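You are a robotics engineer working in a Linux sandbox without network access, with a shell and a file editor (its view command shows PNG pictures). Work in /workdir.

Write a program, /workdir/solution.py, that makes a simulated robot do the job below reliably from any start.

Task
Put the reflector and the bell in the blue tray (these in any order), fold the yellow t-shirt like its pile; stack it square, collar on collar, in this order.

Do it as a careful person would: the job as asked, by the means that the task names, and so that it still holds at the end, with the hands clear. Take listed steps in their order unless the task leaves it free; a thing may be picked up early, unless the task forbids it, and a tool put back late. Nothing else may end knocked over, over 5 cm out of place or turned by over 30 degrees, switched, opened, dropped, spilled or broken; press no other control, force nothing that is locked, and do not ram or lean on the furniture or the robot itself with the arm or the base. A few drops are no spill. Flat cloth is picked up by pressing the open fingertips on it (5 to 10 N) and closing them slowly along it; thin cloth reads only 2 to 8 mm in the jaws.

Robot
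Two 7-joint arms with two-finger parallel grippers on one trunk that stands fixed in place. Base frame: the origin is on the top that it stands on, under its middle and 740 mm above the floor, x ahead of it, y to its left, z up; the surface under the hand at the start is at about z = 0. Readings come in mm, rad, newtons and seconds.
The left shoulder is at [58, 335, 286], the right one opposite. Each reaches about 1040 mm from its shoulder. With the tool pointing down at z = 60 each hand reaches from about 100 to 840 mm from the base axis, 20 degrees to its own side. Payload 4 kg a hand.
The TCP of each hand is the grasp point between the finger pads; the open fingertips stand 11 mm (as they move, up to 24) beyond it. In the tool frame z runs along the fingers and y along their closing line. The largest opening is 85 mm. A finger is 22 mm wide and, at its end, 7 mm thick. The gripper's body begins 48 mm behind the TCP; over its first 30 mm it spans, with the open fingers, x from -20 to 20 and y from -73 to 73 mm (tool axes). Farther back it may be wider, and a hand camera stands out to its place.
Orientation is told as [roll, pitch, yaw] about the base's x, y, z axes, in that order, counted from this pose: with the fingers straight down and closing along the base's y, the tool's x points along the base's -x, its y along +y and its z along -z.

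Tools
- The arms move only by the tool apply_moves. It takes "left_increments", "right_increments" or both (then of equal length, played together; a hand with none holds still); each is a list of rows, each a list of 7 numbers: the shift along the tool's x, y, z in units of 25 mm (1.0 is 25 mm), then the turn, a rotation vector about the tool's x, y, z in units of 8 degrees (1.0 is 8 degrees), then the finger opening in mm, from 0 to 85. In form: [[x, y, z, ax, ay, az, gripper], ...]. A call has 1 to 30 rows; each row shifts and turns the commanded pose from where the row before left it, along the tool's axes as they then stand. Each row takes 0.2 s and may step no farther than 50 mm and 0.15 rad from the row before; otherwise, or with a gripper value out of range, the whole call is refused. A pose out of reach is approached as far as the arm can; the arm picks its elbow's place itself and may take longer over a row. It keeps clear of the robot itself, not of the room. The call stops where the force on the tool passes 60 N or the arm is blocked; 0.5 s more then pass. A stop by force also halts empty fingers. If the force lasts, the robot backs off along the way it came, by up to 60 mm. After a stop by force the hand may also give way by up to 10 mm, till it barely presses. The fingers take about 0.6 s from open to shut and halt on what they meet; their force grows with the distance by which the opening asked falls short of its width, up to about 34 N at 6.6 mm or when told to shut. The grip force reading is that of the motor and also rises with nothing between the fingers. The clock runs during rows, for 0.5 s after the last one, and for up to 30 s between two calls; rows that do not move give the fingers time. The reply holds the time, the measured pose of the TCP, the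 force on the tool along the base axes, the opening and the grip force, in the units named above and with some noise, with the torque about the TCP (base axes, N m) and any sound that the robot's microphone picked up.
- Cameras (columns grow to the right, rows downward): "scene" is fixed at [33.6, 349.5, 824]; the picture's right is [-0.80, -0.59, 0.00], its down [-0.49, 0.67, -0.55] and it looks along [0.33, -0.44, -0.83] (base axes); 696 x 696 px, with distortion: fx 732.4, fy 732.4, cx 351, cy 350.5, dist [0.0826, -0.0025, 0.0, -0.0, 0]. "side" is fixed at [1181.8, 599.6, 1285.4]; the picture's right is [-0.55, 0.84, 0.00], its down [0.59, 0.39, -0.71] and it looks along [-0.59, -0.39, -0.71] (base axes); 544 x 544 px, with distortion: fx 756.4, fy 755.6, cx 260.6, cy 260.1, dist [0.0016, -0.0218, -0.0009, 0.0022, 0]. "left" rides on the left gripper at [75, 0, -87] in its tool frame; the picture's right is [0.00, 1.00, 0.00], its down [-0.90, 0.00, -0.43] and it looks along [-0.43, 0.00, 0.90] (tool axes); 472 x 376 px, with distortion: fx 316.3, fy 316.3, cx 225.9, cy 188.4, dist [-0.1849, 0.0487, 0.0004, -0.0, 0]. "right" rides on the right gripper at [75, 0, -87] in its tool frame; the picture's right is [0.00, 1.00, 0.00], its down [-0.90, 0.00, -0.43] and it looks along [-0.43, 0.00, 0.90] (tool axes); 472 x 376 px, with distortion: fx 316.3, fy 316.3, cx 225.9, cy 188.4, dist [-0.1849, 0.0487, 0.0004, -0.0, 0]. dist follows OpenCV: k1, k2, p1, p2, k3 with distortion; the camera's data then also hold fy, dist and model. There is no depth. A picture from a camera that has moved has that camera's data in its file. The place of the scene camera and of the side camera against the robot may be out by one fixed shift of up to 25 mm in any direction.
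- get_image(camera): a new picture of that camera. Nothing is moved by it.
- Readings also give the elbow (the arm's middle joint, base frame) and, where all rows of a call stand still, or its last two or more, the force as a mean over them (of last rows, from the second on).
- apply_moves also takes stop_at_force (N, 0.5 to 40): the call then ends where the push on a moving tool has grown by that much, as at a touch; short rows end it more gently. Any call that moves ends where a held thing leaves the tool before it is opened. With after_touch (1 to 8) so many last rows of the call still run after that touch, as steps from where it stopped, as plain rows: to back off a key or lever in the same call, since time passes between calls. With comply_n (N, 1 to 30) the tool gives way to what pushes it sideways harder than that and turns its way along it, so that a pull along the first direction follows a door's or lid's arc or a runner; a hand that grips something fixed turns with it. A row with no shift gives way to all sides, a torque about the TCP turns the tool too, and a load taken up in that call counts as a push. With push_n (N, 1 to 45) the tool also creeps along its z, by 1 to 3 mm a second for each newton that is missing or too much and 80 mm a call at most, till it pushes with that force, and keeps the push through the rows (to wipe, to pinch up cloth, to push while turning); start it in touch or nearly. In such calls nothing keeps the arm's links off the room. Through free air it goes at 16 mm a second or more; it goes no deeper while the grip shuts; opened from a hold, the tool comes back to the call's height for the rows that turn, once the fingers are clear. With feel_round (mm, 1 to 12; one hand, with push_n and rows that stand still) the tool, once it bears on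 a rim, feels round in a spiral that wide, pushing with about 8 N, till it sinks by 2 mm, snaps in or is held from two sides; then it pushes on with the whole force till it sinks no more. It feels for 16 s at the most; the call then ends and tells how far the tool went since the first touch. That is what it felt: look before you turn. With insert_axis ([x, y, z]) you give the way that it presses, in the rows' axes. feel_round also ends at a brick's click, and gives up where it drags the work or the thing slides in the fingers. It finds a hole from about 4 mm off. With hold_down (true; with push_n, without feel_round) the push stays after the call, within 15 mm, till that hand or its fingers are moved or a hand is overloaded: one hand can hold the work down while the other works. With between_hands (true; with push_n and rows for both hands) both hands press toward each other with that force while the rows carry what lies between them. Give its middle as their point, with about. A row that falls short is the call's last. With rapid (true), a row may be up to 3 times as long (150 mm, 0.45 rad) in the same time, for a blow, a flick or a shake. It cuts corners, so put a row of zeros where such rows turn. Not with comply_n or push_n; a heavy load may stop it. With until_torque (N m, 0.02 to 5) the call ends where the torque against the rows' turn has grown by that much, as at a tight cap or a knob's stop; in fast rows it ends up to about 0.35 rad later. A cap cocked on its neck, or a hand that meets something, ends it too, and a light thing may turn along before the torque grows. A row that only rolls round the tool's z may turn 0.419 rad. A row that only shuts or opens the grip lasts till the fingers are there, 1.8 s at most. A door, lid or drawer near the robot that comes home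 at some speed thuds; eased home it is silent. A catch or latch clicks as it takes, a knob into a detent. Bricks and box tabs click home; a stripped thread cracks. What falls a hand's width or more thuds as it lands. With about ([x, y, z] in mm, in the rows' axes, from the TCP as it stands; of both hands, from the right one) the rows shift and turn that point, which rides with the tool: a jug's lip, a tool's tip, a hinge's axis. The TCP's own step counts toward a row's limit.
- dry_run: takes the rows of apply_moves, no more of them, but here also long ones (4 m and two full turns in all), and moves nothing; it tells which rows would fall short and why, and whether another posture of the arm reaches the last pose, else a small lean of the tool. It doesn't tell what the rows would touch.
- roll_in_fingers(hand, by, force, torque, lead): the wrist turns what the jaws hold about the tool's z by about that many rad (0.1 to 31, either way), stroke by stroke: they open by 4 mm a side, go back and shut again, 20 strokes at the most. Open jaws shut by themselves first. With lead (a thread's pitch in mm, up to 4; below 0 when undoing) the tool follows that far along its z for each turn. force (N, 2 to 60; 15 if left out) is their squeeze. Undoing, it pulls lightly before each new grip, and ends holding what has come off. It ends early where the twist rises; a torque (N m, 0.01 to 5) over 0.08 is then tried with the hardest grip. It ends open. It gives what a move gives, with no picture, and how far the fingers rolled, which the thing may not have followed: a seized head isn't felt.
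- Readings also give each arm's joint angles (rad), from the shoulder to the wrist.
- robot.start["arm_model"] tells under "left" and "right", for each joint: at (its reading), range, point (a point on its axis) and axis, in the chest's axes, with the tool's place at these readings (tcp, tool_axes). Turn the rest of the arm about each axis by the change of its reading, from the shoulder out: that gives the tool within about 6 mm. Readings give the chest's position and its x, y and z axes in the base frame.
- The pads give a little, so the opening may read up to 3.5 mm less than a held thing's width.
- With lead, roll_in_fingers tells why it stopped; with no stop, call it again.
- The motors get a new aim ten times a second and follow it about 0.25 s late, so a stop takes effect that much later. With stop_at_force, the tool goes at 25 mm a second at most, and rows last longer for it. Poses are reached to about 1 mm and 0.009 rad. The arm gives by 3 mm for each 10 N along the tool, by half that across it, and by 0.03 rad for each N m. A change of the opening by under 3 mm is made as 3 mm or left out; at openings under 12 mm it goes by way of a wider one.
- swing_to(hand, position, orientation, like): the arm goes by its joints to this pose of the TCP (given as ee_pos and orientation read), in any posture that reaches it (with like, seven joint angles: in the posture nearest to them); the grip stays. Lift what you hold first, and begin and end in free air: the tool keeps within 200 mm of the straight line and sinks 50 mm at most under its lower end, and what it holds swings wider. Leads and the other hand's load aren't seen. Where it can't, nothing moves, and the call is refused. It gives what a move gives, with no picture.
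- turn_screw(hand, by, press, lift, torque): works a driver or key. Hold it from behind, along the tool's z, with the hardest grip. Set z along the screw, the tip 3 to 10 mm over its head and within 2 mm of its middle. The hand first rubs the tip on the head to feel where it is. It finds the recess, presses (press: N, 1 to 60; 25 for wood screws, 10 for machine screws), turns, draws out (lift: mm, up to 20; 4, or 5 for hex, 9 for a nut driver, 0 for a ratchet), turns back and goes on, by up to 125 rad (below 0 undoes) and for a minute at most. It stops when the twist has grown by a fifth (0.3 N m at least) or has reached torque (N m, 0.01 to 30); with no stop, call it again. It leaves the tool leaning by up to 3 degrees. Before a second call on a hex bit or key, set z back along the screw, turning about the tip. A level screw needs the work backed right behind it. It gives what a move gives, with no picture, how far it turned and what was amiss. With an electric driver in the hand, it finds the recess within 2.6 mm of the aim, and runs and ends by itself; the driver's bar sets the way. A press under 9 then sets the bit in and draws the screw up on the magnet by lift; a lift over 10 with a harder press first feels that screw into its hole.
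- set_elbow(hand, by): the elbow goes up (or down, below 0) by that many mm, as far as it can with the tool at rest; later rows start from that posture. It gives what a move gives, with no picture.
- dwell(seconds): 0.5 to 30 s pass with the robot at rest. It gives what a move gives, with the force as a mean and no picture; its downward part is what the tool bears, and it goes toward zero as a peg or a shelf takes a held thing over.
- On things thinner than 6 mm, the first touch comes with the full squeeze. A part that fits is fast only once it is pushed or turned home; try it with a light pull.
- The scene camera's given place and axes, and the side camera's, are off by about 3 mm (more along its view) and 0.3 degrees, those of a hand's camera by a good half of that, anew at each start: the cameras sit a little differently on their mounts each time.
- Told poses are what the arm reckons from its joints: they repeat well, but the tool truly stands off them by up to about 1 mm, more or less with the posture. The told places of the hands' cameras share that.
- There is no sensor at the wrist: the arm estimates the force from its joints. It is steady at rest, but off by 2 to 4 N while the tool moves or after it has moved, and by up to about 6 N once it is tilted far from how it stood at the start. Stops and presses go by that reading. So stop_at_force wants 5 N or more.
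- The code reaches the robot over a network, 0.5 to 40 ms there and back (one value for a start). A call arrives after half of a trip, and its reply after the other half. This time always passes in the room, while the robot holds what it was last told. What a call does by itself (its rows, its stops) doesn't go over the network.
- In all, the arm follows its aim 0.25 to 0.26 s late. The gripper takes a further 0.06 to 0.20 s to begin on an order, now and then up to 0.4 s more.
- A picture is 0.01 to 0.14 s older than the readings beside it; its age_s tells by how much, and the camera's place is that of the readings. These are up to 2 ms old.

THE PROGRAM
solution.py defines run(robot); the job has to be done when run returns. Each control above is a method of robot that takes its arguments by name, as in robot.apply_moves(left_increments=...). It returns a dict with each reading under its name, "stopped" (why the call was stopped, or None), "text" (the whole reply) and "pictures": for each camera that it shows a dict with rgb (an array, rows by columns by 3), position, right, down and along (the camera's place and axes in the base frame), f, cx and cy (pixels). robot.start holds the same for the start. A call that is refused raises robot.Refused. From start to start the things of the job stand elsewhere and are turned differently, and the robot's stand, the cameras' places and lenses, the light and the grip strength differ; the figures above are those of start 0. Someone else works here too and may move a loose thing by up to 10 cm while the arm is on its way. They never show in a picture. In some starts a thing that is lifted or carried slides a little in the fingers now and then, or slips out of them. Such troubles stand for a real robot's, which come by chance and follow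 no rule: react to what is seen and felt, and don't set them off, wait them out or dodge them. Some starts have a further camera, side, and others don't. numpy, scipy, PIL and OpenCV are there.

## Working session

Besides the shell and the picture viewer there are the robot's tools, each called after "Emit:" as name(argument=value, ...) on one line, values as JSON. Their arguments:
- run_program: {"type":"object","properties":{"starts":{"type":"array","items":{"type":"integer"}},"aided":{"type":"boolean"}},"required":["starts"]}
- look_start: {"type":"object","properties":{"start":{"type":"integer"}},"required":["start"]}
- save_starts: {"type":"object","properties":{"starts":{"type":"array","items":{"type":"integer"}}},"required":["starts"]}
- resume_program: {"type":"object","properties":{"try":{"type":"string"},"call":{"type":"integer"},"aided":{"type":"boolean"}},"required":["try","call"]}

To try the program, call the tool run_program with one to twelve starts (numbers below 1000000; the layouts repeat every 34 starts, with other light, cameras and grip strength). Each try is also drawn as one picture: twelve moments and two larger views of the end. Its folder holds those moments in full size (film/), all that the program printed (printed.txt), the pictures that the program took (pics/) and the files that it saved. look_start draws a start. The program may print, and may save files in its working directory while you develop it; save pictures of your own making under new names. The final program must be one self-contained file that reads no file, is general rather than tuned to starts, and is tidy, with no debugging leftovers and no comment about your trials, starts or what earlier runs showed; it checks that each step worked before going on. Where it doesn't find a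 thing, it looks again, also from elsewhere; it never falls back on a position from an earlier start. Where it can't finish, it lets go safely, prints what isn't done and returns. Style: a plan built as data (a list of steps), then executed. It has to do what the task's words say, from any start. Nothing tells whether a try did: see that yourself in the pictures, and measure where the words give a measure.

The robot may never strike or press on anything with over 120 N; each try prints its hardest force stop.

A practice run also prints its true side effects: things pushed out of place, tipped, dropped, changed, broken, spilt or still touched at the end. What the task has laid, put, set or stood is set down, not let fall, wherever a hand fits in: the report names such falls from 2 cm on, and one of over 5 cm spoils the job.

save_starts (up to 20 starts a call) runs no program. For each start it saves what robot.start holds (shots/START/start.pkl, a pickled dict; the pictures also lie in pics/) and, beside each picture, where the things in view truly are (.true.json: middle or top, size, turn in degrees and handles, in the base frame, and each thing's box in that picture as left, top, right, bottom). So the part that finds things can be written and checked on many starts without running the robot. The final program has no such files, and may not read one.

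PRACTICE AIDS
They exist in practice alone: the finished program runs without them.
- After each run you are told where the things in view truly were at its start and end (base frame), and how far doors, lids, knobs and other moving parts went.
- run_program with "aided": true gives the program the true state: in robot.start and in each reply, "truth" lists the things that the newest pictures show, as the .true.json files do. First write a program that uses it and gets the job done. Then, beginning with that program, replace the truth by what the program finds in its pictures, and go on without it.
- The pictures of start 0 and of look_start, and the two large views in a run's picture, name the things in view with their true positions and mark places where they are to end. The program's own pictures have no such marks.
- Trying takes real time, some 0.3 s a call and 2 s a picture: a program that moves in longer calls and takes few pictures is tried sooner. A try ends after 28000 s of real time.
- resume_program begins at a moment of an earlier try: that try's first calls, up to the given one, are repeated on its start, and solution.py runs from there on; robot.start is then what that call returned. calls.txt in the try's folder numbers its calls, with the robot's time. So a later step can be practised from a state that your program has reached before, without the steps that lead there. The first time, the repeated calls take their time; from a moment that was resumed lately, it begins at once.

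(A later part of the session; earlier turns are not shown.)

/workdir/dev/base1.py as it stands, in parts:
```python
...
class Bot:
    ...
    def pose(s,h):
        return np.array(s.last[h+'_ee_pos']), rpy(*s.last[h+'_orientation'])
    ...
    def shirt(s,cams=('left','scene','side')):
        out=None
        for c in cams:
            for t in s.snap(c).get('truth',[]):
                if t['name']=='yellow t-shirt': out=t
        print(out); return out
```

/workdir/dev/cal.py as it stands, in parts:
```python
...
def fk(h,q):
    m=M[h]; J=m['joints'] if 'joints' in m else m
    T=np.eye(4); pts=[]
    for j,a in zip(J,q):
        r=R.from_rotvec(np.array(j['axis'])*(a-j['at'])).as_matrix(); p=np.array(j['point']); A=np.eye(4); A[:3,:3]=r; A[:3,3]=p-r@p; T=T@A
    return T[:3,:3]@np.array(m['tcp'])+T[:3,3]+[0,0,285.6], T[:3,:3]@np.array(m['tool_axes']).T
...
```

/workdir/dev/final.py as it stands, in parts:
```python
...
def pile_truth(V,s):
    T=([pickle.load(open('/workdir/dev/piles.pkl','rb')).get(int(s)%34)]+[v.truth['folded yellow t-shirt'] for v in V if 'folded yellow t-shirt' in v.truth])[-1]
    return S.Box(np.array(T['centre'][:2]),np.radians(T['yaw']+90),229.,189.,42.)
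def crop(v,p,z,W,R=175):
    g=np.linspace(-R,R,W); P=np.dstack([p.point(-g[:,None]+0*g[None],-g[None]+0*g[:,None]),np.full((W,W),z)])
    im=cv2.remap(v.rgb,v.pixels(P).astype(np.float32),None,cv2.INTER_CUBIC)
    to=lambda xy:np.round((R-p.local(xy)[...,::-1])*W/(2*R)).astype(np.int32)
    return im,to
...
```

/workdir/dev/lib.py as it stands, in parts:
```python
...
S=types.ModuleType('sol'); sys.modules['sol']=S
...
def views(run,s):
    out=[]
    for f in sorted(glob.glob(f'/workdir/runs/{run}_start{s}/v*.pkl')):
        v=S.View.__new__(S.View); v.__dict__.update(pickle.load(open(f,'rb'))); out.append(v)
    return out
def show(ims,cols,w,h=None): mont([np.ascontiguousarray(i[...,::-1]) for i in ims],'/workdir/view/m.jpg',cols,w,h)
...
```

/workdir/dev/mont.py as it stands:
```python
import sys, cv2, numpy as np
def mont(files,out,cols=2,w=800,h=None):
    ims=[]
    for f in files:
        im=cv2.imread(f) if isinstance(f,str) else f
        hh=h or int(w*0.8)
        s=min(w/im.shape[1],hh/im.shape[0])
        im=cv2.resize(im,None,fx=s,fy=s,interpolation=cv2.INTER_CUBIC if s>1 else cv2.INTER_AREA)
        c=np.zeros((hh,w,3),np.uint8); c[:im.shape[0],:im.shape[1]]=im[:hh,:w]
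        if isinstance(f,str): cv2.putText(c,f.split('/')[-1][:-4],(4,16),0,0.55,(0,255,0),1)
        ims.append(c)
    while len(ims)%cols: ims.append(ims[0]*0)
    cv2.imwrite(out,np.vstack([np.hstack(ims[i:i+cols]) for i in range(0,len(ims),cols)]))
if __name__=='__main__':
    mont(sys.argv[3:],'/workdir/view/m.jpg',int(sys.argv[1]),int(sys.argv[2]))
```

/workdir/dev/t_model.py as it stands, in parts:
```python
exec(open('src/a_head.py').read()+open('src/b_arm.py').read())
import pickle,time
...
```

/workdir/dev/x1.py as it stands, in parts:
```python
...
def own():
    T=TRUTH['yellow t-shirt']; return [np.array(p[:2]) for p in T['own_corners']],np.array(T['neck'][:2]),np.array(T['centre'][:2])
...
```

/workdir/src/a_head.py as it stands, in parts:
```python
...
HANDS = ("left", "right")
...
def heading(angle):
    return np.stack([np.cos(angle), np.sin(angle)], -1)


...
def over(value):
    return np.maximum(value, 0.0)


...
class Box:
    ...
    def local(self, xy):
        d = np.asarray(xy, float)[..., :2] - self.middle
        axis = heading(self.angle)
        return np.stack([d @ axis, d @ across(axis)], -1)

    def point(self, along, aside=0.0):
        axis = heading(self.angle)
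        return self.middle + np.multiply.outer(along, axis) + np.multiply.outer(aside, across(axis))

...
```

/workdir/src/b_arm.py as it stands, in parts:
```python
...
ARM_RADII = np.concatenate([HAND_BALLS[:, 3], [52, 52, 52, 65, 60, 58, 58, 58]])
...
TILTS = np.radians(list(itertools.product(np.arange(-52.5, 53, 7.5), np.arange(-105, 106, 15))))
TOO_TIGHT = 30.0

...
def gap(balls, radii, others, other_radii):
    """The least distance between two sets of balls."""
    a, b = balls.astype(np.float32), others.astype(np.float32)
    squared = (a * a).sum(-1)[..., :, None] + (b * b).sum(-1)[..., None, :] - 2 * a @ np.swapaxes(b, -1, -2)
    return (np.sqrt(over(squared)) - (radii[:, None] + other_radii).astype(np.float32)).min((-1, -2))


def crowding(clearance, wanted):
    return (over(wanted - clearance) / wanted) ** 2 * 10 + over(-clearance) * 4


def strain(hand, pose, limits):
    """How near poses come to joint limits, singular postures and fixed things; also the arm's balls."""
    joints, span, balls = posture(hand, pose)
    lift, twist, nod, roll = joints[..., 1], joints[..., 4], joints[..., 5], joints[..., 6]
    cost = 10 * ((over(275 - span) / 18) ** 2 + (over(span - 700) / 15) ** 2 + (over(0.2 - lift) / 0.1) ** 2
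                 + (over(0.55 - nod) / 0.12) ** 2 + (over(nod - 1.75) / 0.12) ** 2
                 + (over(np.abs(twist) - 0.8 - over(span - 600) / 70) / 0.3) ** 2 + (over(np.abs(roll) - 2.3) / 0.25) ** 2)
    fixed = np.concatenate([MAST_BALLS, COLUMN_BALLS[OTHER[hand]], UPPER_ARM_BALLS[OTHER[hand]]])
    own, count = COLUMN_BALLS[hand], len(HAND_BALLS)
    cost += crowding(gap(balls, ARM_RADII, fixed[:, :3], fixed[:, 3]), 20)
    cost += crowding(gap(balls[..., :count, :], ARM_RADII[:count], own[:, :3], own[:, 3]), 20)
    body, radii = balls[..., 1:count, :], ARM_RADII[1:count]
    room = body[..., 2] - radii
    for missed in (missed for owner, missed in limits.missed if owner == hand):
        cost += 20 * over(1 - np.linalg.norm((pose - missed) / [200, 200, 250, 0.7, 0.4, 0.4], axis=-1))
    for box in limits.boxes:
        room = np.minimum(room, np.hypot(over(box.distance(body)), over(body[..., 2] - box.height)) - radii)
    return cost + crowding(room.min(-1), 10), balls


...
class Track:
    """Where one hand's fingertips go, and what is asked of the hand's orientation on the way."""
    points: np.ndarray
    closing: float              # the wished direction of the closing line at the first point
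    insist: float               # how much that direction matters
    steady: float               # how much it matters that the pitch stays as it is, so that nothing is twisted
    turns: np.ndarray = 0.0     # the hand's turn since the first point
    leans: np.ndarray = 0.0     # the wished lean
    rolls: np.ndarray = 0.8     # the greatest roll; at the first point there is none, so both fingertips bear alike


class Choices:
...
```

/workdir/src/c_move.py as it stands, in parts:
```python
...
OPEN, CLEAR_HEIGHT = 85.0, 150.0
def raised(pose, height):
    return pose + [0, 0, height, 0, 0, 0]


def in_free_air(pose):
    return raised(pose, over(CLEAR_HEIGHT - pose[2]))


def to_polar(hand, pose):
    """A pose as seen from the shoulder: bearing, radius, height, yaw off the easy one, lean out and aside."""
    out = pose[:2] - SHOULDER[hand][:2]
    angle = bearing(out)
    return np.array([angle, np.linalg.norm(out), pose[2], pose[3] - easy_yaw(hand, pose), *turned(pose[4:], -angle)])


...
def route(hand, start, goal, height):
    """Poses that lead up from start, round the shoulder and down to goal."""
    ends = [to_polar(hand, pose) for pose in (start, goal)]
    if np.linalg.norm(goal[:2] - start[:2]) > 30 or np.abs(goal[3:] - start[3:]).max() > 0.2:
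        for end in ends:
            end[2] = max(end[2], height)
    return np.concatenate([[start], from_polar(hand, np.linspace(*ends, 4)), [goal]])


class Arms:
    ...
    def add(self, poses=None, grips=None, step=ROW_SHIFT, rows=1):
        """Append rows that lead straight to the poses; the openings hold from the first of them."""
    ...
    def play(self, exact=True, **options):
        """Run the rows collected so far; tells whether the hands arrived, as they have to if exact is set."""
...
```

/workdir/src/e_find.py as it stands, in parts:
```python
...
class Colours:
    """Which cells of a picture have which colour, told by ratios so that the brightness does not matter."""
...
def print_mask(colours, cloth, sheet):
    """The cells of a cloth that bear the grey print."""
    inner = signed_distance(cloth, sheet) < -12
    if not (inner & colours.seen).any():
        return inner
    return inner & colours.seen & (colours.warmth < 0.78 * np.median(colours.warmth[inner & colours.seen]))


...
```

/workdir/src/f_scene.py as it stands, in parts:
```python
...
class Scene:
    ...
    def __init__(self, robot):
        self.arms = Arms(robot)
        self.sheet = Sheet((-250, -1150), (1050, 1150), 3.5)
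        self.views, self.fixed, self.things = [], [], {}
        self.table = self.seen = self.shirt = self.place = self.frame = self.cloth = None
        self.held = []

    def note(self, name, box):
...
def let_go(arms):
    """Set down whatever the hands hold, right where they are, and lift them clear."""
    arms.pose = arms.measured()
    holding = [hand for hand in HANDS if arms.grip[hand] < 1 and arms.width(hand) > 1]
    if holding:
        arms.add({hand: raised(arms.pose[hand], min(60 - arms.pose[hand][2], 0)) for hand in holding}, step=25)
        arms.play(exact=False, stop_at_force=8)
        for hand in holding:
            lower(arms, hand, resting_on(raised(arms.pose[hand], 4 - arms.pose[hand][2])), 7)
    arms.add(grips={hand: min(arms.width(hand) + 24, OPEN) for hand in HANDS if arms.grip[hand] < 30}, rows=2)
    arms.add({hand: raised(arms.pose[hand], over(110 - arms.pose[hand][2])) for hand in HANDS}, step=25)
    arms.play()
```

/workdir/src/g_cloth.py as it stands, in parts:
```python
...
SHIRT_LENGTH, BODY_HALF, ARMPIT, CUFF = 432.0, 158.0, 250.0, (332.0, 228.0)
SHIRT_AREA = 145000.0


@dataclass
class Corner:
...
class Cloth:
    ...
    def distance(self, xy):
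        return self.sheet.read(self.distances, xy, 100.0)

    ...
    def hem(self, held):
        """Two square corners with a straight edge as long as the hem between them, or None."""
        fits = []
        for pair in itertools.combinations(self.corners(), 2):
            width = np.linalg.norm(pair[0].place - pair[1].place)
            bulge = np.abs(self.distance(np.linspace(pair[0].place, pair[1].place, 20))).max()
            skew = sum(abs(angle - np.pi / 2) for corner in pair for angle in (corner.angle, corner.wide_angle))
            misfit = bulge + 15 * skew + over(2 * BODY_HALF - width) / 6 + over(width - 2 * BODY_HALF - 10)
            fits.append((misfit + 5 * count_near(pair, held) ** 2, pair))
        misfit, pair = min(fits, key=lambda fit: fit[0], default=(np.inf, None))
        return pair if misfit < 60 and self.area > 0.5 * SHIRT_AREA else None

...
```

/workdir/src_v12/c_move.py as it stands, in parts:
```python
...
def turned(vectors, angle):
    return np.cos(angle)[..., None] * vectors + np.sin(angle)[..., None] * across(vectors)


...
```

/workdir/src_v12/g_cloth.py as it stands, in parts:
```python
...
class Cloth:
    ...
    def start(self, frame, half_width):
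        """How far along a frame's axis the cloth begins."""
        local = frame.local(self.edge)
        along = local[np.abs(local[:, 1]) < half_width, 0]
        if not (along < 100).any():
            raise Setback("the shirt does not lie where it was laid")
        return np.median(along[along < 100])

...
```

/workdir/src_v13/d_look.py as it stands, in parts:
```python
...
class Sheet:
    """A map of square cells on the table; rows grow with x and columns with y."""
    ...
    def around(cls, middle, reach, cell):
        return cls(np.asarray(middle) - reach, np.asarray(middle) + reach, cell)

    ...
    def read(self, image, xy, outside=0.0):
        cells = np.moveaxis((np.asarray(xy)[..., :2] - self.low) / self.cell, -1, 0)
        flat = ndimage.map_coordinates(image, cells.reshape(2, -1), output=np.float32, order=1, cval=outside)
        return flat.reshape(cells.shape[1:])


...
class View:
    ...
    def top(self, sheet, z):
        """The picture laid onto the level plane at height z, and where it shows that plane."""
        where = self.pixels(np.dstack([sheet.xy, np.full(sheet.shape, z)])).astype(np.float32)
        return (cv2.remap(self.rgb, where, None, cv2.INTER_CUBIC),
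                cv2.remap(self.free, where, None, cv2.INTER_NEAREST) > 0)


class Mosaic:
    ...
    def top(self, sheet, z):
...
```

```bash
cd /workdir/dev; export OMP_NUM_THREADS=1; sed -i "s/m=M\[h\]; J=m\['joints'\] if 'joints' in m else m/m=M[h]; J=[dict(at=a,point=p,axis=x) for a,p,x in zip(m['at'],m['point'],m['axis'])]/; /^print({k/d" cal.py; python3 cal.py; grep -h "TEXT" ../runs/01[2-7]*/log.txt | grep -v "robot's body" | cut -c1-170 | sort | uniq -c | sort -rn | head -20
```

```text
017_start217 right 28.0 [147. 376. 164.] [149. -29.  23.] [('colL', 6, 1, 3)]
017_start217 right 9.0 [135. 384. 152.] [143. -29.  23.] [('colL', -8, 1, 3)]
017_start217 right 32.0 [150. 372. 166.] [-39. -29.  24.] [('colL', 5, 5, 4)]
017_start217 right 25.0 [133. 388.  72.] [-38. -29.  23.] [('colL', 2, 2, 2)]
017_start217 right 28.0 [151. 375. 167.] [-39. -29.  24.] [('colL', 6, 2, 3)]
017_start217 right 15.0 [133. 387.  62.] [-38. -29.  23.] [('colL', 5, 2, 2)]
017_start226 left 7.0 [137. 350. 152.] [-125.  -21.  -31.] [('colL', 5, 4, 4), ('hand', 69, 1, 2)]
017_start226 left 9.0 [138. 350. 153.] [-125.  -21.  -30.] [('colL', 5, 4, 4), ('hand', 70, 1, 2)]
017_start258 right 19.0 [107. 274. 161.] [167. -35.  12.] [('colL', 3, 4, 4)]
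017_start258 right 16.0 [111. 275. 153.] [162. -35.  12.] [('colL', 4, 4, 4)]
017_start258 left 10.0 [104. 278. 155.] [148. -31.  19.] [('colL', -2, 4, 4)]
017_start258 left 11.0 [105. 277. 154.] [148. -31.  20.] [('colL', -1, 4, 4)]
      1    TEXT [] [[-0.269, 0.456, 0.225, 1.435, -0.084, 1.292, 0.093], [0.974, 1.077, -0.552, 1.004, -0.175, 0.925, 1.363]]
      1    TEXT [] [[-0.25, 0.48, 0.216, 1.417, -0.072, 1.323, 0.112], [0.948, 1.107, -0.649, 0.981, -0.058, 0.929, 1.299]]
      1    TEXT ['right hand out of reach, approached as far as the arm can: row 6 (row 6: the arm would meet the other arm; short by 27.0 mm and 0.07 rad)'] [[-1.227, 0.456, 0.4
      1    TEXT 'time: 87.4\nleft_ee_pos: [333.6, -225.5, 31.7]\nleft_orientation: [0.0, -0.002, 1.292]\nleft_ft_force: [-0.1, 0.9, 1.0]\nleft_torque: [0.02, 0.03, -0.04]\nleft_g
      1    TEXT 'time: 83.3\nleft_ee_pos: [251.4, -85.9, 31.6]\nleft_orientation: [0.001, 0.003, -3.14]\nleft_ft_force: [0.1, -1.4, 1.2]\nleft_torque: [0.2, -0.03, -0.06]\nleft_g
      1    TEXT 'time: 82.5\nleft_ee_pos: [532.7, 413.6, 403.6]\nleft_orientation: [0.0, -0.004, -2.967]\nleft_ft_force: [0.3, -1.4, 0.3]\nleft_torque: [0.17, 0.14, -0.02]\nleft_
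      1    TEXT 'time: 81.5\nleft_ee_pos: [250.8, -87.3, 31.7]\nleft_orientation: [-0.003, -0.002, 3.141]\nleft_ft_force: [0.5, 0.4, 0.4]\nleft_torque: [-0.12, 0.1, 0.04]\nleft_g
      1    TEXT 'time: 81.0\nleft_ee_pos: [532.5, 413.4, 403.9]\nleft_orientation: [-0.002, -0.002, -2.971]\nleft_ft_force: [0.4, 0.5, -0.2]\nleft_torque: [0.1, 0.1, 0.12]\nleft_
      1    TEXT 'time: 78.9\nleft_ee_pos: [201.1, -134.7, 30.8]\nleft_orientation: [0.002, -0.005, -3.138]\nleft_ft_force: [1.9, 1.6, 1.0]\nleft_torque: [-0.21, 0.16, -0.01]\nlef
      1    TEXT 'time: 77.2\nleft_ee_pos: [203.9, -187.1, 31.1]\nleft_orientation: [0.004, -0.004, -3.14]\nleft_ft_force: [0.6, -0.4, 1.1]\nleft_torque: [0.06, 0.13, 0.22]\nleft_
      1    TEXT 'time: 77.0\nleft_ee_pos: [126.0, -183.4, 31.9]\nleft_orientation: [-0.002, -0.127, -3.138]\nleft_ft_force: [-0.9, 1.2, 1.1]\nleft_torque: [-0.03, -0.05, 0.14]\nl
      1    TEXT 'time: 72.2\nleft_ee_pos: [510.7, 166.0, 404.9]\nleft_orientation: [0.005, 0.0, 2.791]\nleft_ft_force: [1.4, -1.7, -0.9]\nleft_torque: [0.22, 0.37, 0.22]\nleft_gr
      1    TEXT 'time: 69.5\nleft_ee_pos: [510.7, 165.5, 404.1]\nleft_orientation: [0.002, 0.0, 2.791]\nleft_ft_force: [-0.4, -1.2, -1.5]\nleft_torque: [0.37, 0.05, -0.16]\nleft_
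      1    TEXT 'time: 59.5\nleft_ee_pos: [183.7, -85.8, 30.8]\nleft_orientation: [0.002, -0.26, 3.138]\nleft_ft_force: [-1.4, -0.2, 1.3]\nleft_torque: [-0.11, -0.15, -0.11]\nlef
      1    TEXT 'time: 58.6\nleft_ee_pos: [353.3, -151.0, 30.8]\nleft_orientation: [0.004, -0.003, -1.854]\nleft_ft_force: [-1.2, 0.1, 1.1]\nleft_torque: [0.09, -0.14, -0.08]\nle
      1    TEXT 'time: 57.6\nleft_ee_pos: [185.6, -85.9, 31.4]\nleft_orientation: [0.002, -0.26, 3.137]\nleft_ft_force: [2.1, 0.3, 1.1]\nleft_torque: [-0.12, 0.4, 0.07]\nleft_gri
      1    TEXT 'time: 53.3\nleft_ee_pos: [125.7, -135.1, 30.6]\nleft_orientation: [0.0, 0.0, 3.136]\nleft_ft_force: [-1.2, 0.3, 2.4]\nleft_torque: [0.24, -0.33, -0.01]\nleft_gri
      1    TEXT 'time: 53.1\nleft_ee_pos: [532.7, 413.6, 403.6]\nleft_orientation: [0.0, -0.004, -2.967]\nleft_ft_force: [0.4, -1.7, 0.1]\nleft_torque: [0.19, 0.12, -0.06]\nleft_
      1    TEXT 'time: 52.4\nleft_ee_pos: [532.5, 413.3, 403.9]\nleft_orientation: [-0.002, -0.002, -2.971]\nleft_ft_force: [0.7, 0.1, 0.3]\nleft_torque: [0.14, 0.11, 0.12]\nleft
      1    TEXT 'time: 51.1\nleft_ee_pos: [129.9, -184.1, 30.7]\nleft_orientation: [0.0, -0.134, 3.133]\nleft_ft_force: [0.6, -0.8, 1.3]\nleft_torque: [0.37, -0.06, 0.29]\nleft_g
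```

```bash
cd /workdir; cp -r src src_v17; python3 - <<'E'
import re
def sub(f,a,b,n=1):
    s=open('src/'+f).read(); assert s.count(a)>=1,(f,a); s=s.replace(a,b) if n==0 else s.replace(a,b,n); open('src/'+f,'w').write(s)
# --- arm geometry
sub('b_arm.py','''    cost += crowding(gap(balls, ARM_RADII, fixed[:, :3], fixed[:, 3]), 20)
    cost += crowding(gap(balls[..., :count, :], ARM_RADII[:count], own[:, :3], own[:, 3]), 20)
''','''    cost += 2 * crowding(gap(balls, ARM_RADII, fixed[:, :3], fixed[:, 3]) - BODY_MARGIN, 16)
    cost += 2 * crowding(gap(balls[..., :count, :], ARM_RADII[:count], own[:, :3], own[:, 3]) - BODY_MARGIN, 16)
''')
sub('b_arm.py','TOO_TIGHT = 30.0','BODY_MARGIN, TOO_TIGHT = 6.0, 30.0')
sub('b_arm.py','''both fingertips bear alike
''','''both fingertips bear alike
    drawback: float = 0.0       # how much worse this track is for the cloth than the best of its kind
''')
# --- moving
sub('c_move.py','''def in_free_air(pose):
    return raised(pose, over(CLEAR_HEIGHT - pose[2]))
''','''def in_free_air(pose, height=CLEAR_HEIGHT):
    """A pose lifted to a height; near the table a leaning hand is drawn back along its fingers."""
    back = pose[4:] * over(min(height, CLEAR_HEIGHT) - pose[2])
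    return pose + [*-back, over(height - pose[2]), 0, 0, 0]
''')
sub('c_move.py','''    ends = [to_polar(hand, pose) for pose in (start, goal)]
    if np.linalg.norm(goal[:2] - start[:2]) > 30 or np.abs(goal[3:] - start[3:]).max() > 0.2:
        for end in ends:
            end[2] = max(end[2], height)
''','''    near = np.linalg.norm(goal[:2] - start[:2]) < 30 and np.abs(goal[3:] - start[3:]).max() < 0.2
    ends = [to_polar(hand, pose if near else in_free_air(pose, height)) for pose in (start, goal)]
''')
sub('f_scene.py','''    arms.add({hand: raised(arms.pose[hand], over(110 - arms.pose[hand][2])) for hand in HANDS}, step=25)
    arms.play()''','''    arms.add({hand: in_free_air(arms.pose[hand], 120) for hand in HANDS}, step=25)
    arms.play(exact=False)''')
sub('f_scene.py','''        self.held = []
''','''        self.held = []          # where the hands last let go of the shirt
        self.stacked = None     # the packet's place while it lies on the pile
''')
sub('g_cloth.py','self.area > 0.5 * SHIRT_AREA','self.area > 0.35 * SHIRT_AREA')
E
cat >> src/g_cloth.py <<'E'


def find_print(views, pile):
    """Where the shirt on the pile lies by its print: along and aside of the pile's middle, its turn, the match."""
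    sheet = Sheet.around(pile.middle, 170, 1.5)
    wheel = WHEEL_RADIUS * heading(np.arange(20) * np.pi / 10)
    lines = np.concatenate([wheel + WHEEL_PLACE, wheel + np.multiply(WHEEL_PLACE, [1, -1])])
    grid = np.array(list(itertools.product(np.arange(-54, 55, 3), np.arange(-54, 55, 3), np.radians(np.arange(-20, 21, 2)))))
    points = pile.point(*np.moveaxis(grid[:, None, :2] + turned(lines[None], grid[:, 2:]), -1, 0))
    match = 0
    for view in views:
        colours = Colours(*view.top(sheet, pile.height + 24))
        grey = np.clip(1 - colours.warmth / np.median(colours.warmth[pile.distance(sheet.xy) < -20]), 0, 0.5)
        grey = cv2.GaussianBlur(grey, (0, 0), 1.3) - cv2.GaussianBlur(grey, (0, 0), 7)
        match += sheet.read(grey, points).mean(1) / len(views)
    return grid[match.argmax()], match.max()
E
python3 - <<'E'
f='/workdir/src/g_cloth.py'; s=open(f).read()
s=s.replace("SHIRT_AREA = 145000.0\n","SHIRT_AREA = 145000.0\n# The print shows a bicycle; its wheels are placed from the middle of the folded shirt.\nWHEEL_PLACE, WHEEL_RADIUS = (-18.0, 35.0), 22.5\n"); open(f,'w').write(s)
E
cd dev; cat > z2.py <<'E'
from lib import *
from final import *
ims=[]
for s in (204,226,212,230,240,244,257,239,270):
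    V=views('017',s); p=pile_truth(V,s); T=V[-1].truth['yellow t-shirt']
    R=[S.find_print(vs,p) for vs in (V[-2:-1],V[-1:],V[-2:])]; e,m=R[-1]
    neck=e[:2]+S.turned(np.array([114.,0]),e[2])
    print(s,*['%s %.3f'%((r[0]*[1,1,57.3]).round(),r[1]) for r in R],'neck',neck.round(),p.local(T['neck']).round())
    im,to=crop(V[-2],p,66.,300)
    for sg in (1,-1):
        w=S.WHEEL_RADIUS*S.heading(np.arange(20)*np.pi/10)+np.multiply(S.WHEEL_PLACE,[1,sg]); cv2.polylines(im,[to(p.point(*(e[:2]+S.turned(w,e[2])).T))],True,(255,0,0),1)
    ims.append(im)
show(ims,5,300,300)
E
OMP_NUM_THREADS=1 python3 z2.py
```

```text
204 [  0. -21.  -4.] 0.080 [  6. -24.  -4.] 0.071 [  3. -24.  -4.] 0.072 neck [117. -32.] [115. -37.]
226 [ 6. -9. -4.] 0.108 [ 3. -6. -4.] 0.092 [ 3. -9. -6.] 0.098 neck [116. -21.] [115. -25.]
212 [6. 6. 4.] 0.074 [-9. 12. 20.] 0.062 [-6. 12. 18.] 0.062 neck [102.  47.] [122.   4.]
230 [-54.   6. -16.] 0.048 [-39.  -9.  18.] 0.046 [-54.   6. -16.] 0.042 neck [ 56. -25.] [36. 34.]
240 [-3. 27. 20.] 0.069 [-3. 27. 20.] 0.059 [-3. 27. 20.] 0.064 neck [104.  66.] [126.  26.]
244 [-3.  0.  2.] 0.117 [-3.  3.  2.] 0.099 [-3.  3.  2.] 0.098 neck [111.   7.] [113. -10.]
257 [-6.  6.  8.] 0.095 [-6. 15.  8.] 0.084 [-6.  9. 10.] 0.052 neck [106.  29.] [118.  19.]
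239 [-9.  6.  4.] 0.143 [-12.   6.   4.] 0.125 [-9.  6.  4.] 0.124 neck [105.  14.] [116.   4.]
270 [-24.   9.  16.] 0.093 [-21.   9.  14.] 0.091 [-18.   6.   8.] 0.090 neck [95. 22.] [95. 21.]
```

View /workdir/view/m.jpg

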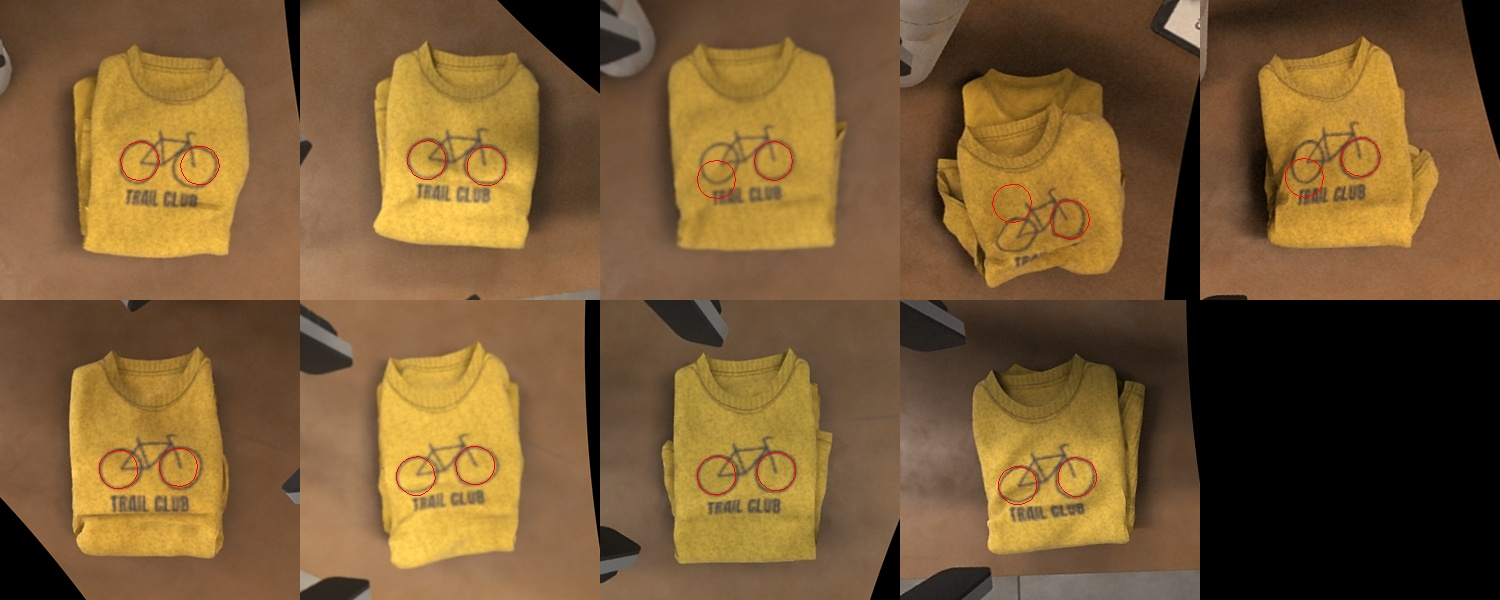

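```bash
cd /workdir; python3 - <<'E'
f='/workdir/src/g_cloth.py'; s=open(f).read()
s=s[:s.index('def find_print')]
s=s.replace("# The print shows a bicycle; its wheels are placed from the middle of the folded shirt.\nWHEEL_PLACE, WHEEL_RADIUS = (-18.0, 35.0), 22.5\n","# The collar's two seams are arcs round the neck, with these half axes (down the chest, aside).\nCOLLAR_SEAMS = [(62.0, 66.0), (48.0, 52.0)]\n")
s+='''def find_front(view, pile):
    """Where the neck and the middle of the print lie on the pile, from its middle; None if the print is hidden."""
    sheet = Sheet.around(pile.middle, 220, 1.5)
    colours = Colours(*view.top(sheet, pile.height + 20))
    cloth = ndimage.binary_fill_holes(colours.yellow) & (pile.distance(sheet.xy) < 40)
    printed = print_mask(colours, cloth, sheet)
    if printed.sum() * sheet.cell ** 2 < 300:
        return None
    chest = pile.local(sheet.xy[printed]).mean(0)
    dark = cv2.GaussianBlur(colours.light, (0, 0), 2.5) - colours.light
    dark = cv2.GaussianBlur(np.clip(dark, -0.04, 0.04) * ndimage.binary_erosion(cloth, iterations=4), (0, 0), 1.0)
    seams = np.concatenate([heading(np.radians(np.arange(115, 246, 4))) * axes for axes in COLLAR_SEAMS])
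    necks = chest + np.array(list(itertools.product(np.arange(105, 160, 1.5), np.arange(-45, 46, 1.5))))
    match = sheet.read(dark, pile.point(*np.moveaxis(necks[:, None] + seams, -1, 0))).mean(1)
    return necks[match.argmax()], chest
'''
open(f,'w').write(s)
E
cd dev; cat > z2.py <<'E'
from lib import *
from final import *
ims=[]
for s in (204,226,212,230,240,244,257,239,270):
    V=views('017',s); p=pile_truth(V,s); T=V[-1].truth['yellow t-shirt']
    R=[S.find_front(v,p) for v in V[-2:]]
    print(s,*['neck %s chest %s'%(r[0].round(),r[1].round()) for r in R],'true',p.local(T['neck']).round())
    im,to=crop(V[-2],p,62.,300)
    for ax in S.COLLAR_SEAMS:
        w=S.heading(np.radians(np.arange(115,246,4)))*ax+R[0][0]; cv2.polylines(im,[to(p.point(*w.T))],False,(255,0,0),1)
    ims.append(im)
show(ims,9,210,210)
E
OMP_NUM_THREADS=1 python3 z2.py
```

```text
204 neck [120. -31.] chest [-29. -19.] neck [119. -32.] chest [-26. -19.] true [115. -37.]
226 neck [106. -23.] chest [-24.  -8.] neck [107. -22.] chest [-26.  -7.] true [115. -25.]
212 neck [108.   7.] chest [-25.   4.] neck [106.  10.] chest [-24.   4.] true [122.   4.]
230 neck [42. 44.] chest [-87.  11.] neck [46. 51.] chest [-74.  14.] true [36. 34.]
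240 neck [122.  27.] chest [-25.  18.] neck [110.  29.] chest [-26.  19.] true [126.  26.]
244 neck [99. -3.] chest [-34.   0.] neck [98. -5.] chest [-37.   4.] true [113. -10.]
257 neck [96. 20.] chest [-33.   3.] neck [96. 25.] chest [-35.  12.] true [118.  19.]
239 neck [95.  7.] chest [-36.   4.] neck [96.  7.] chest [-38.   4.] true [116.   4.]
270 neck [83. 21.] chest [-46.   2.] neck [85. 20.] chest [-45.   1.] true [95. 21.]
```

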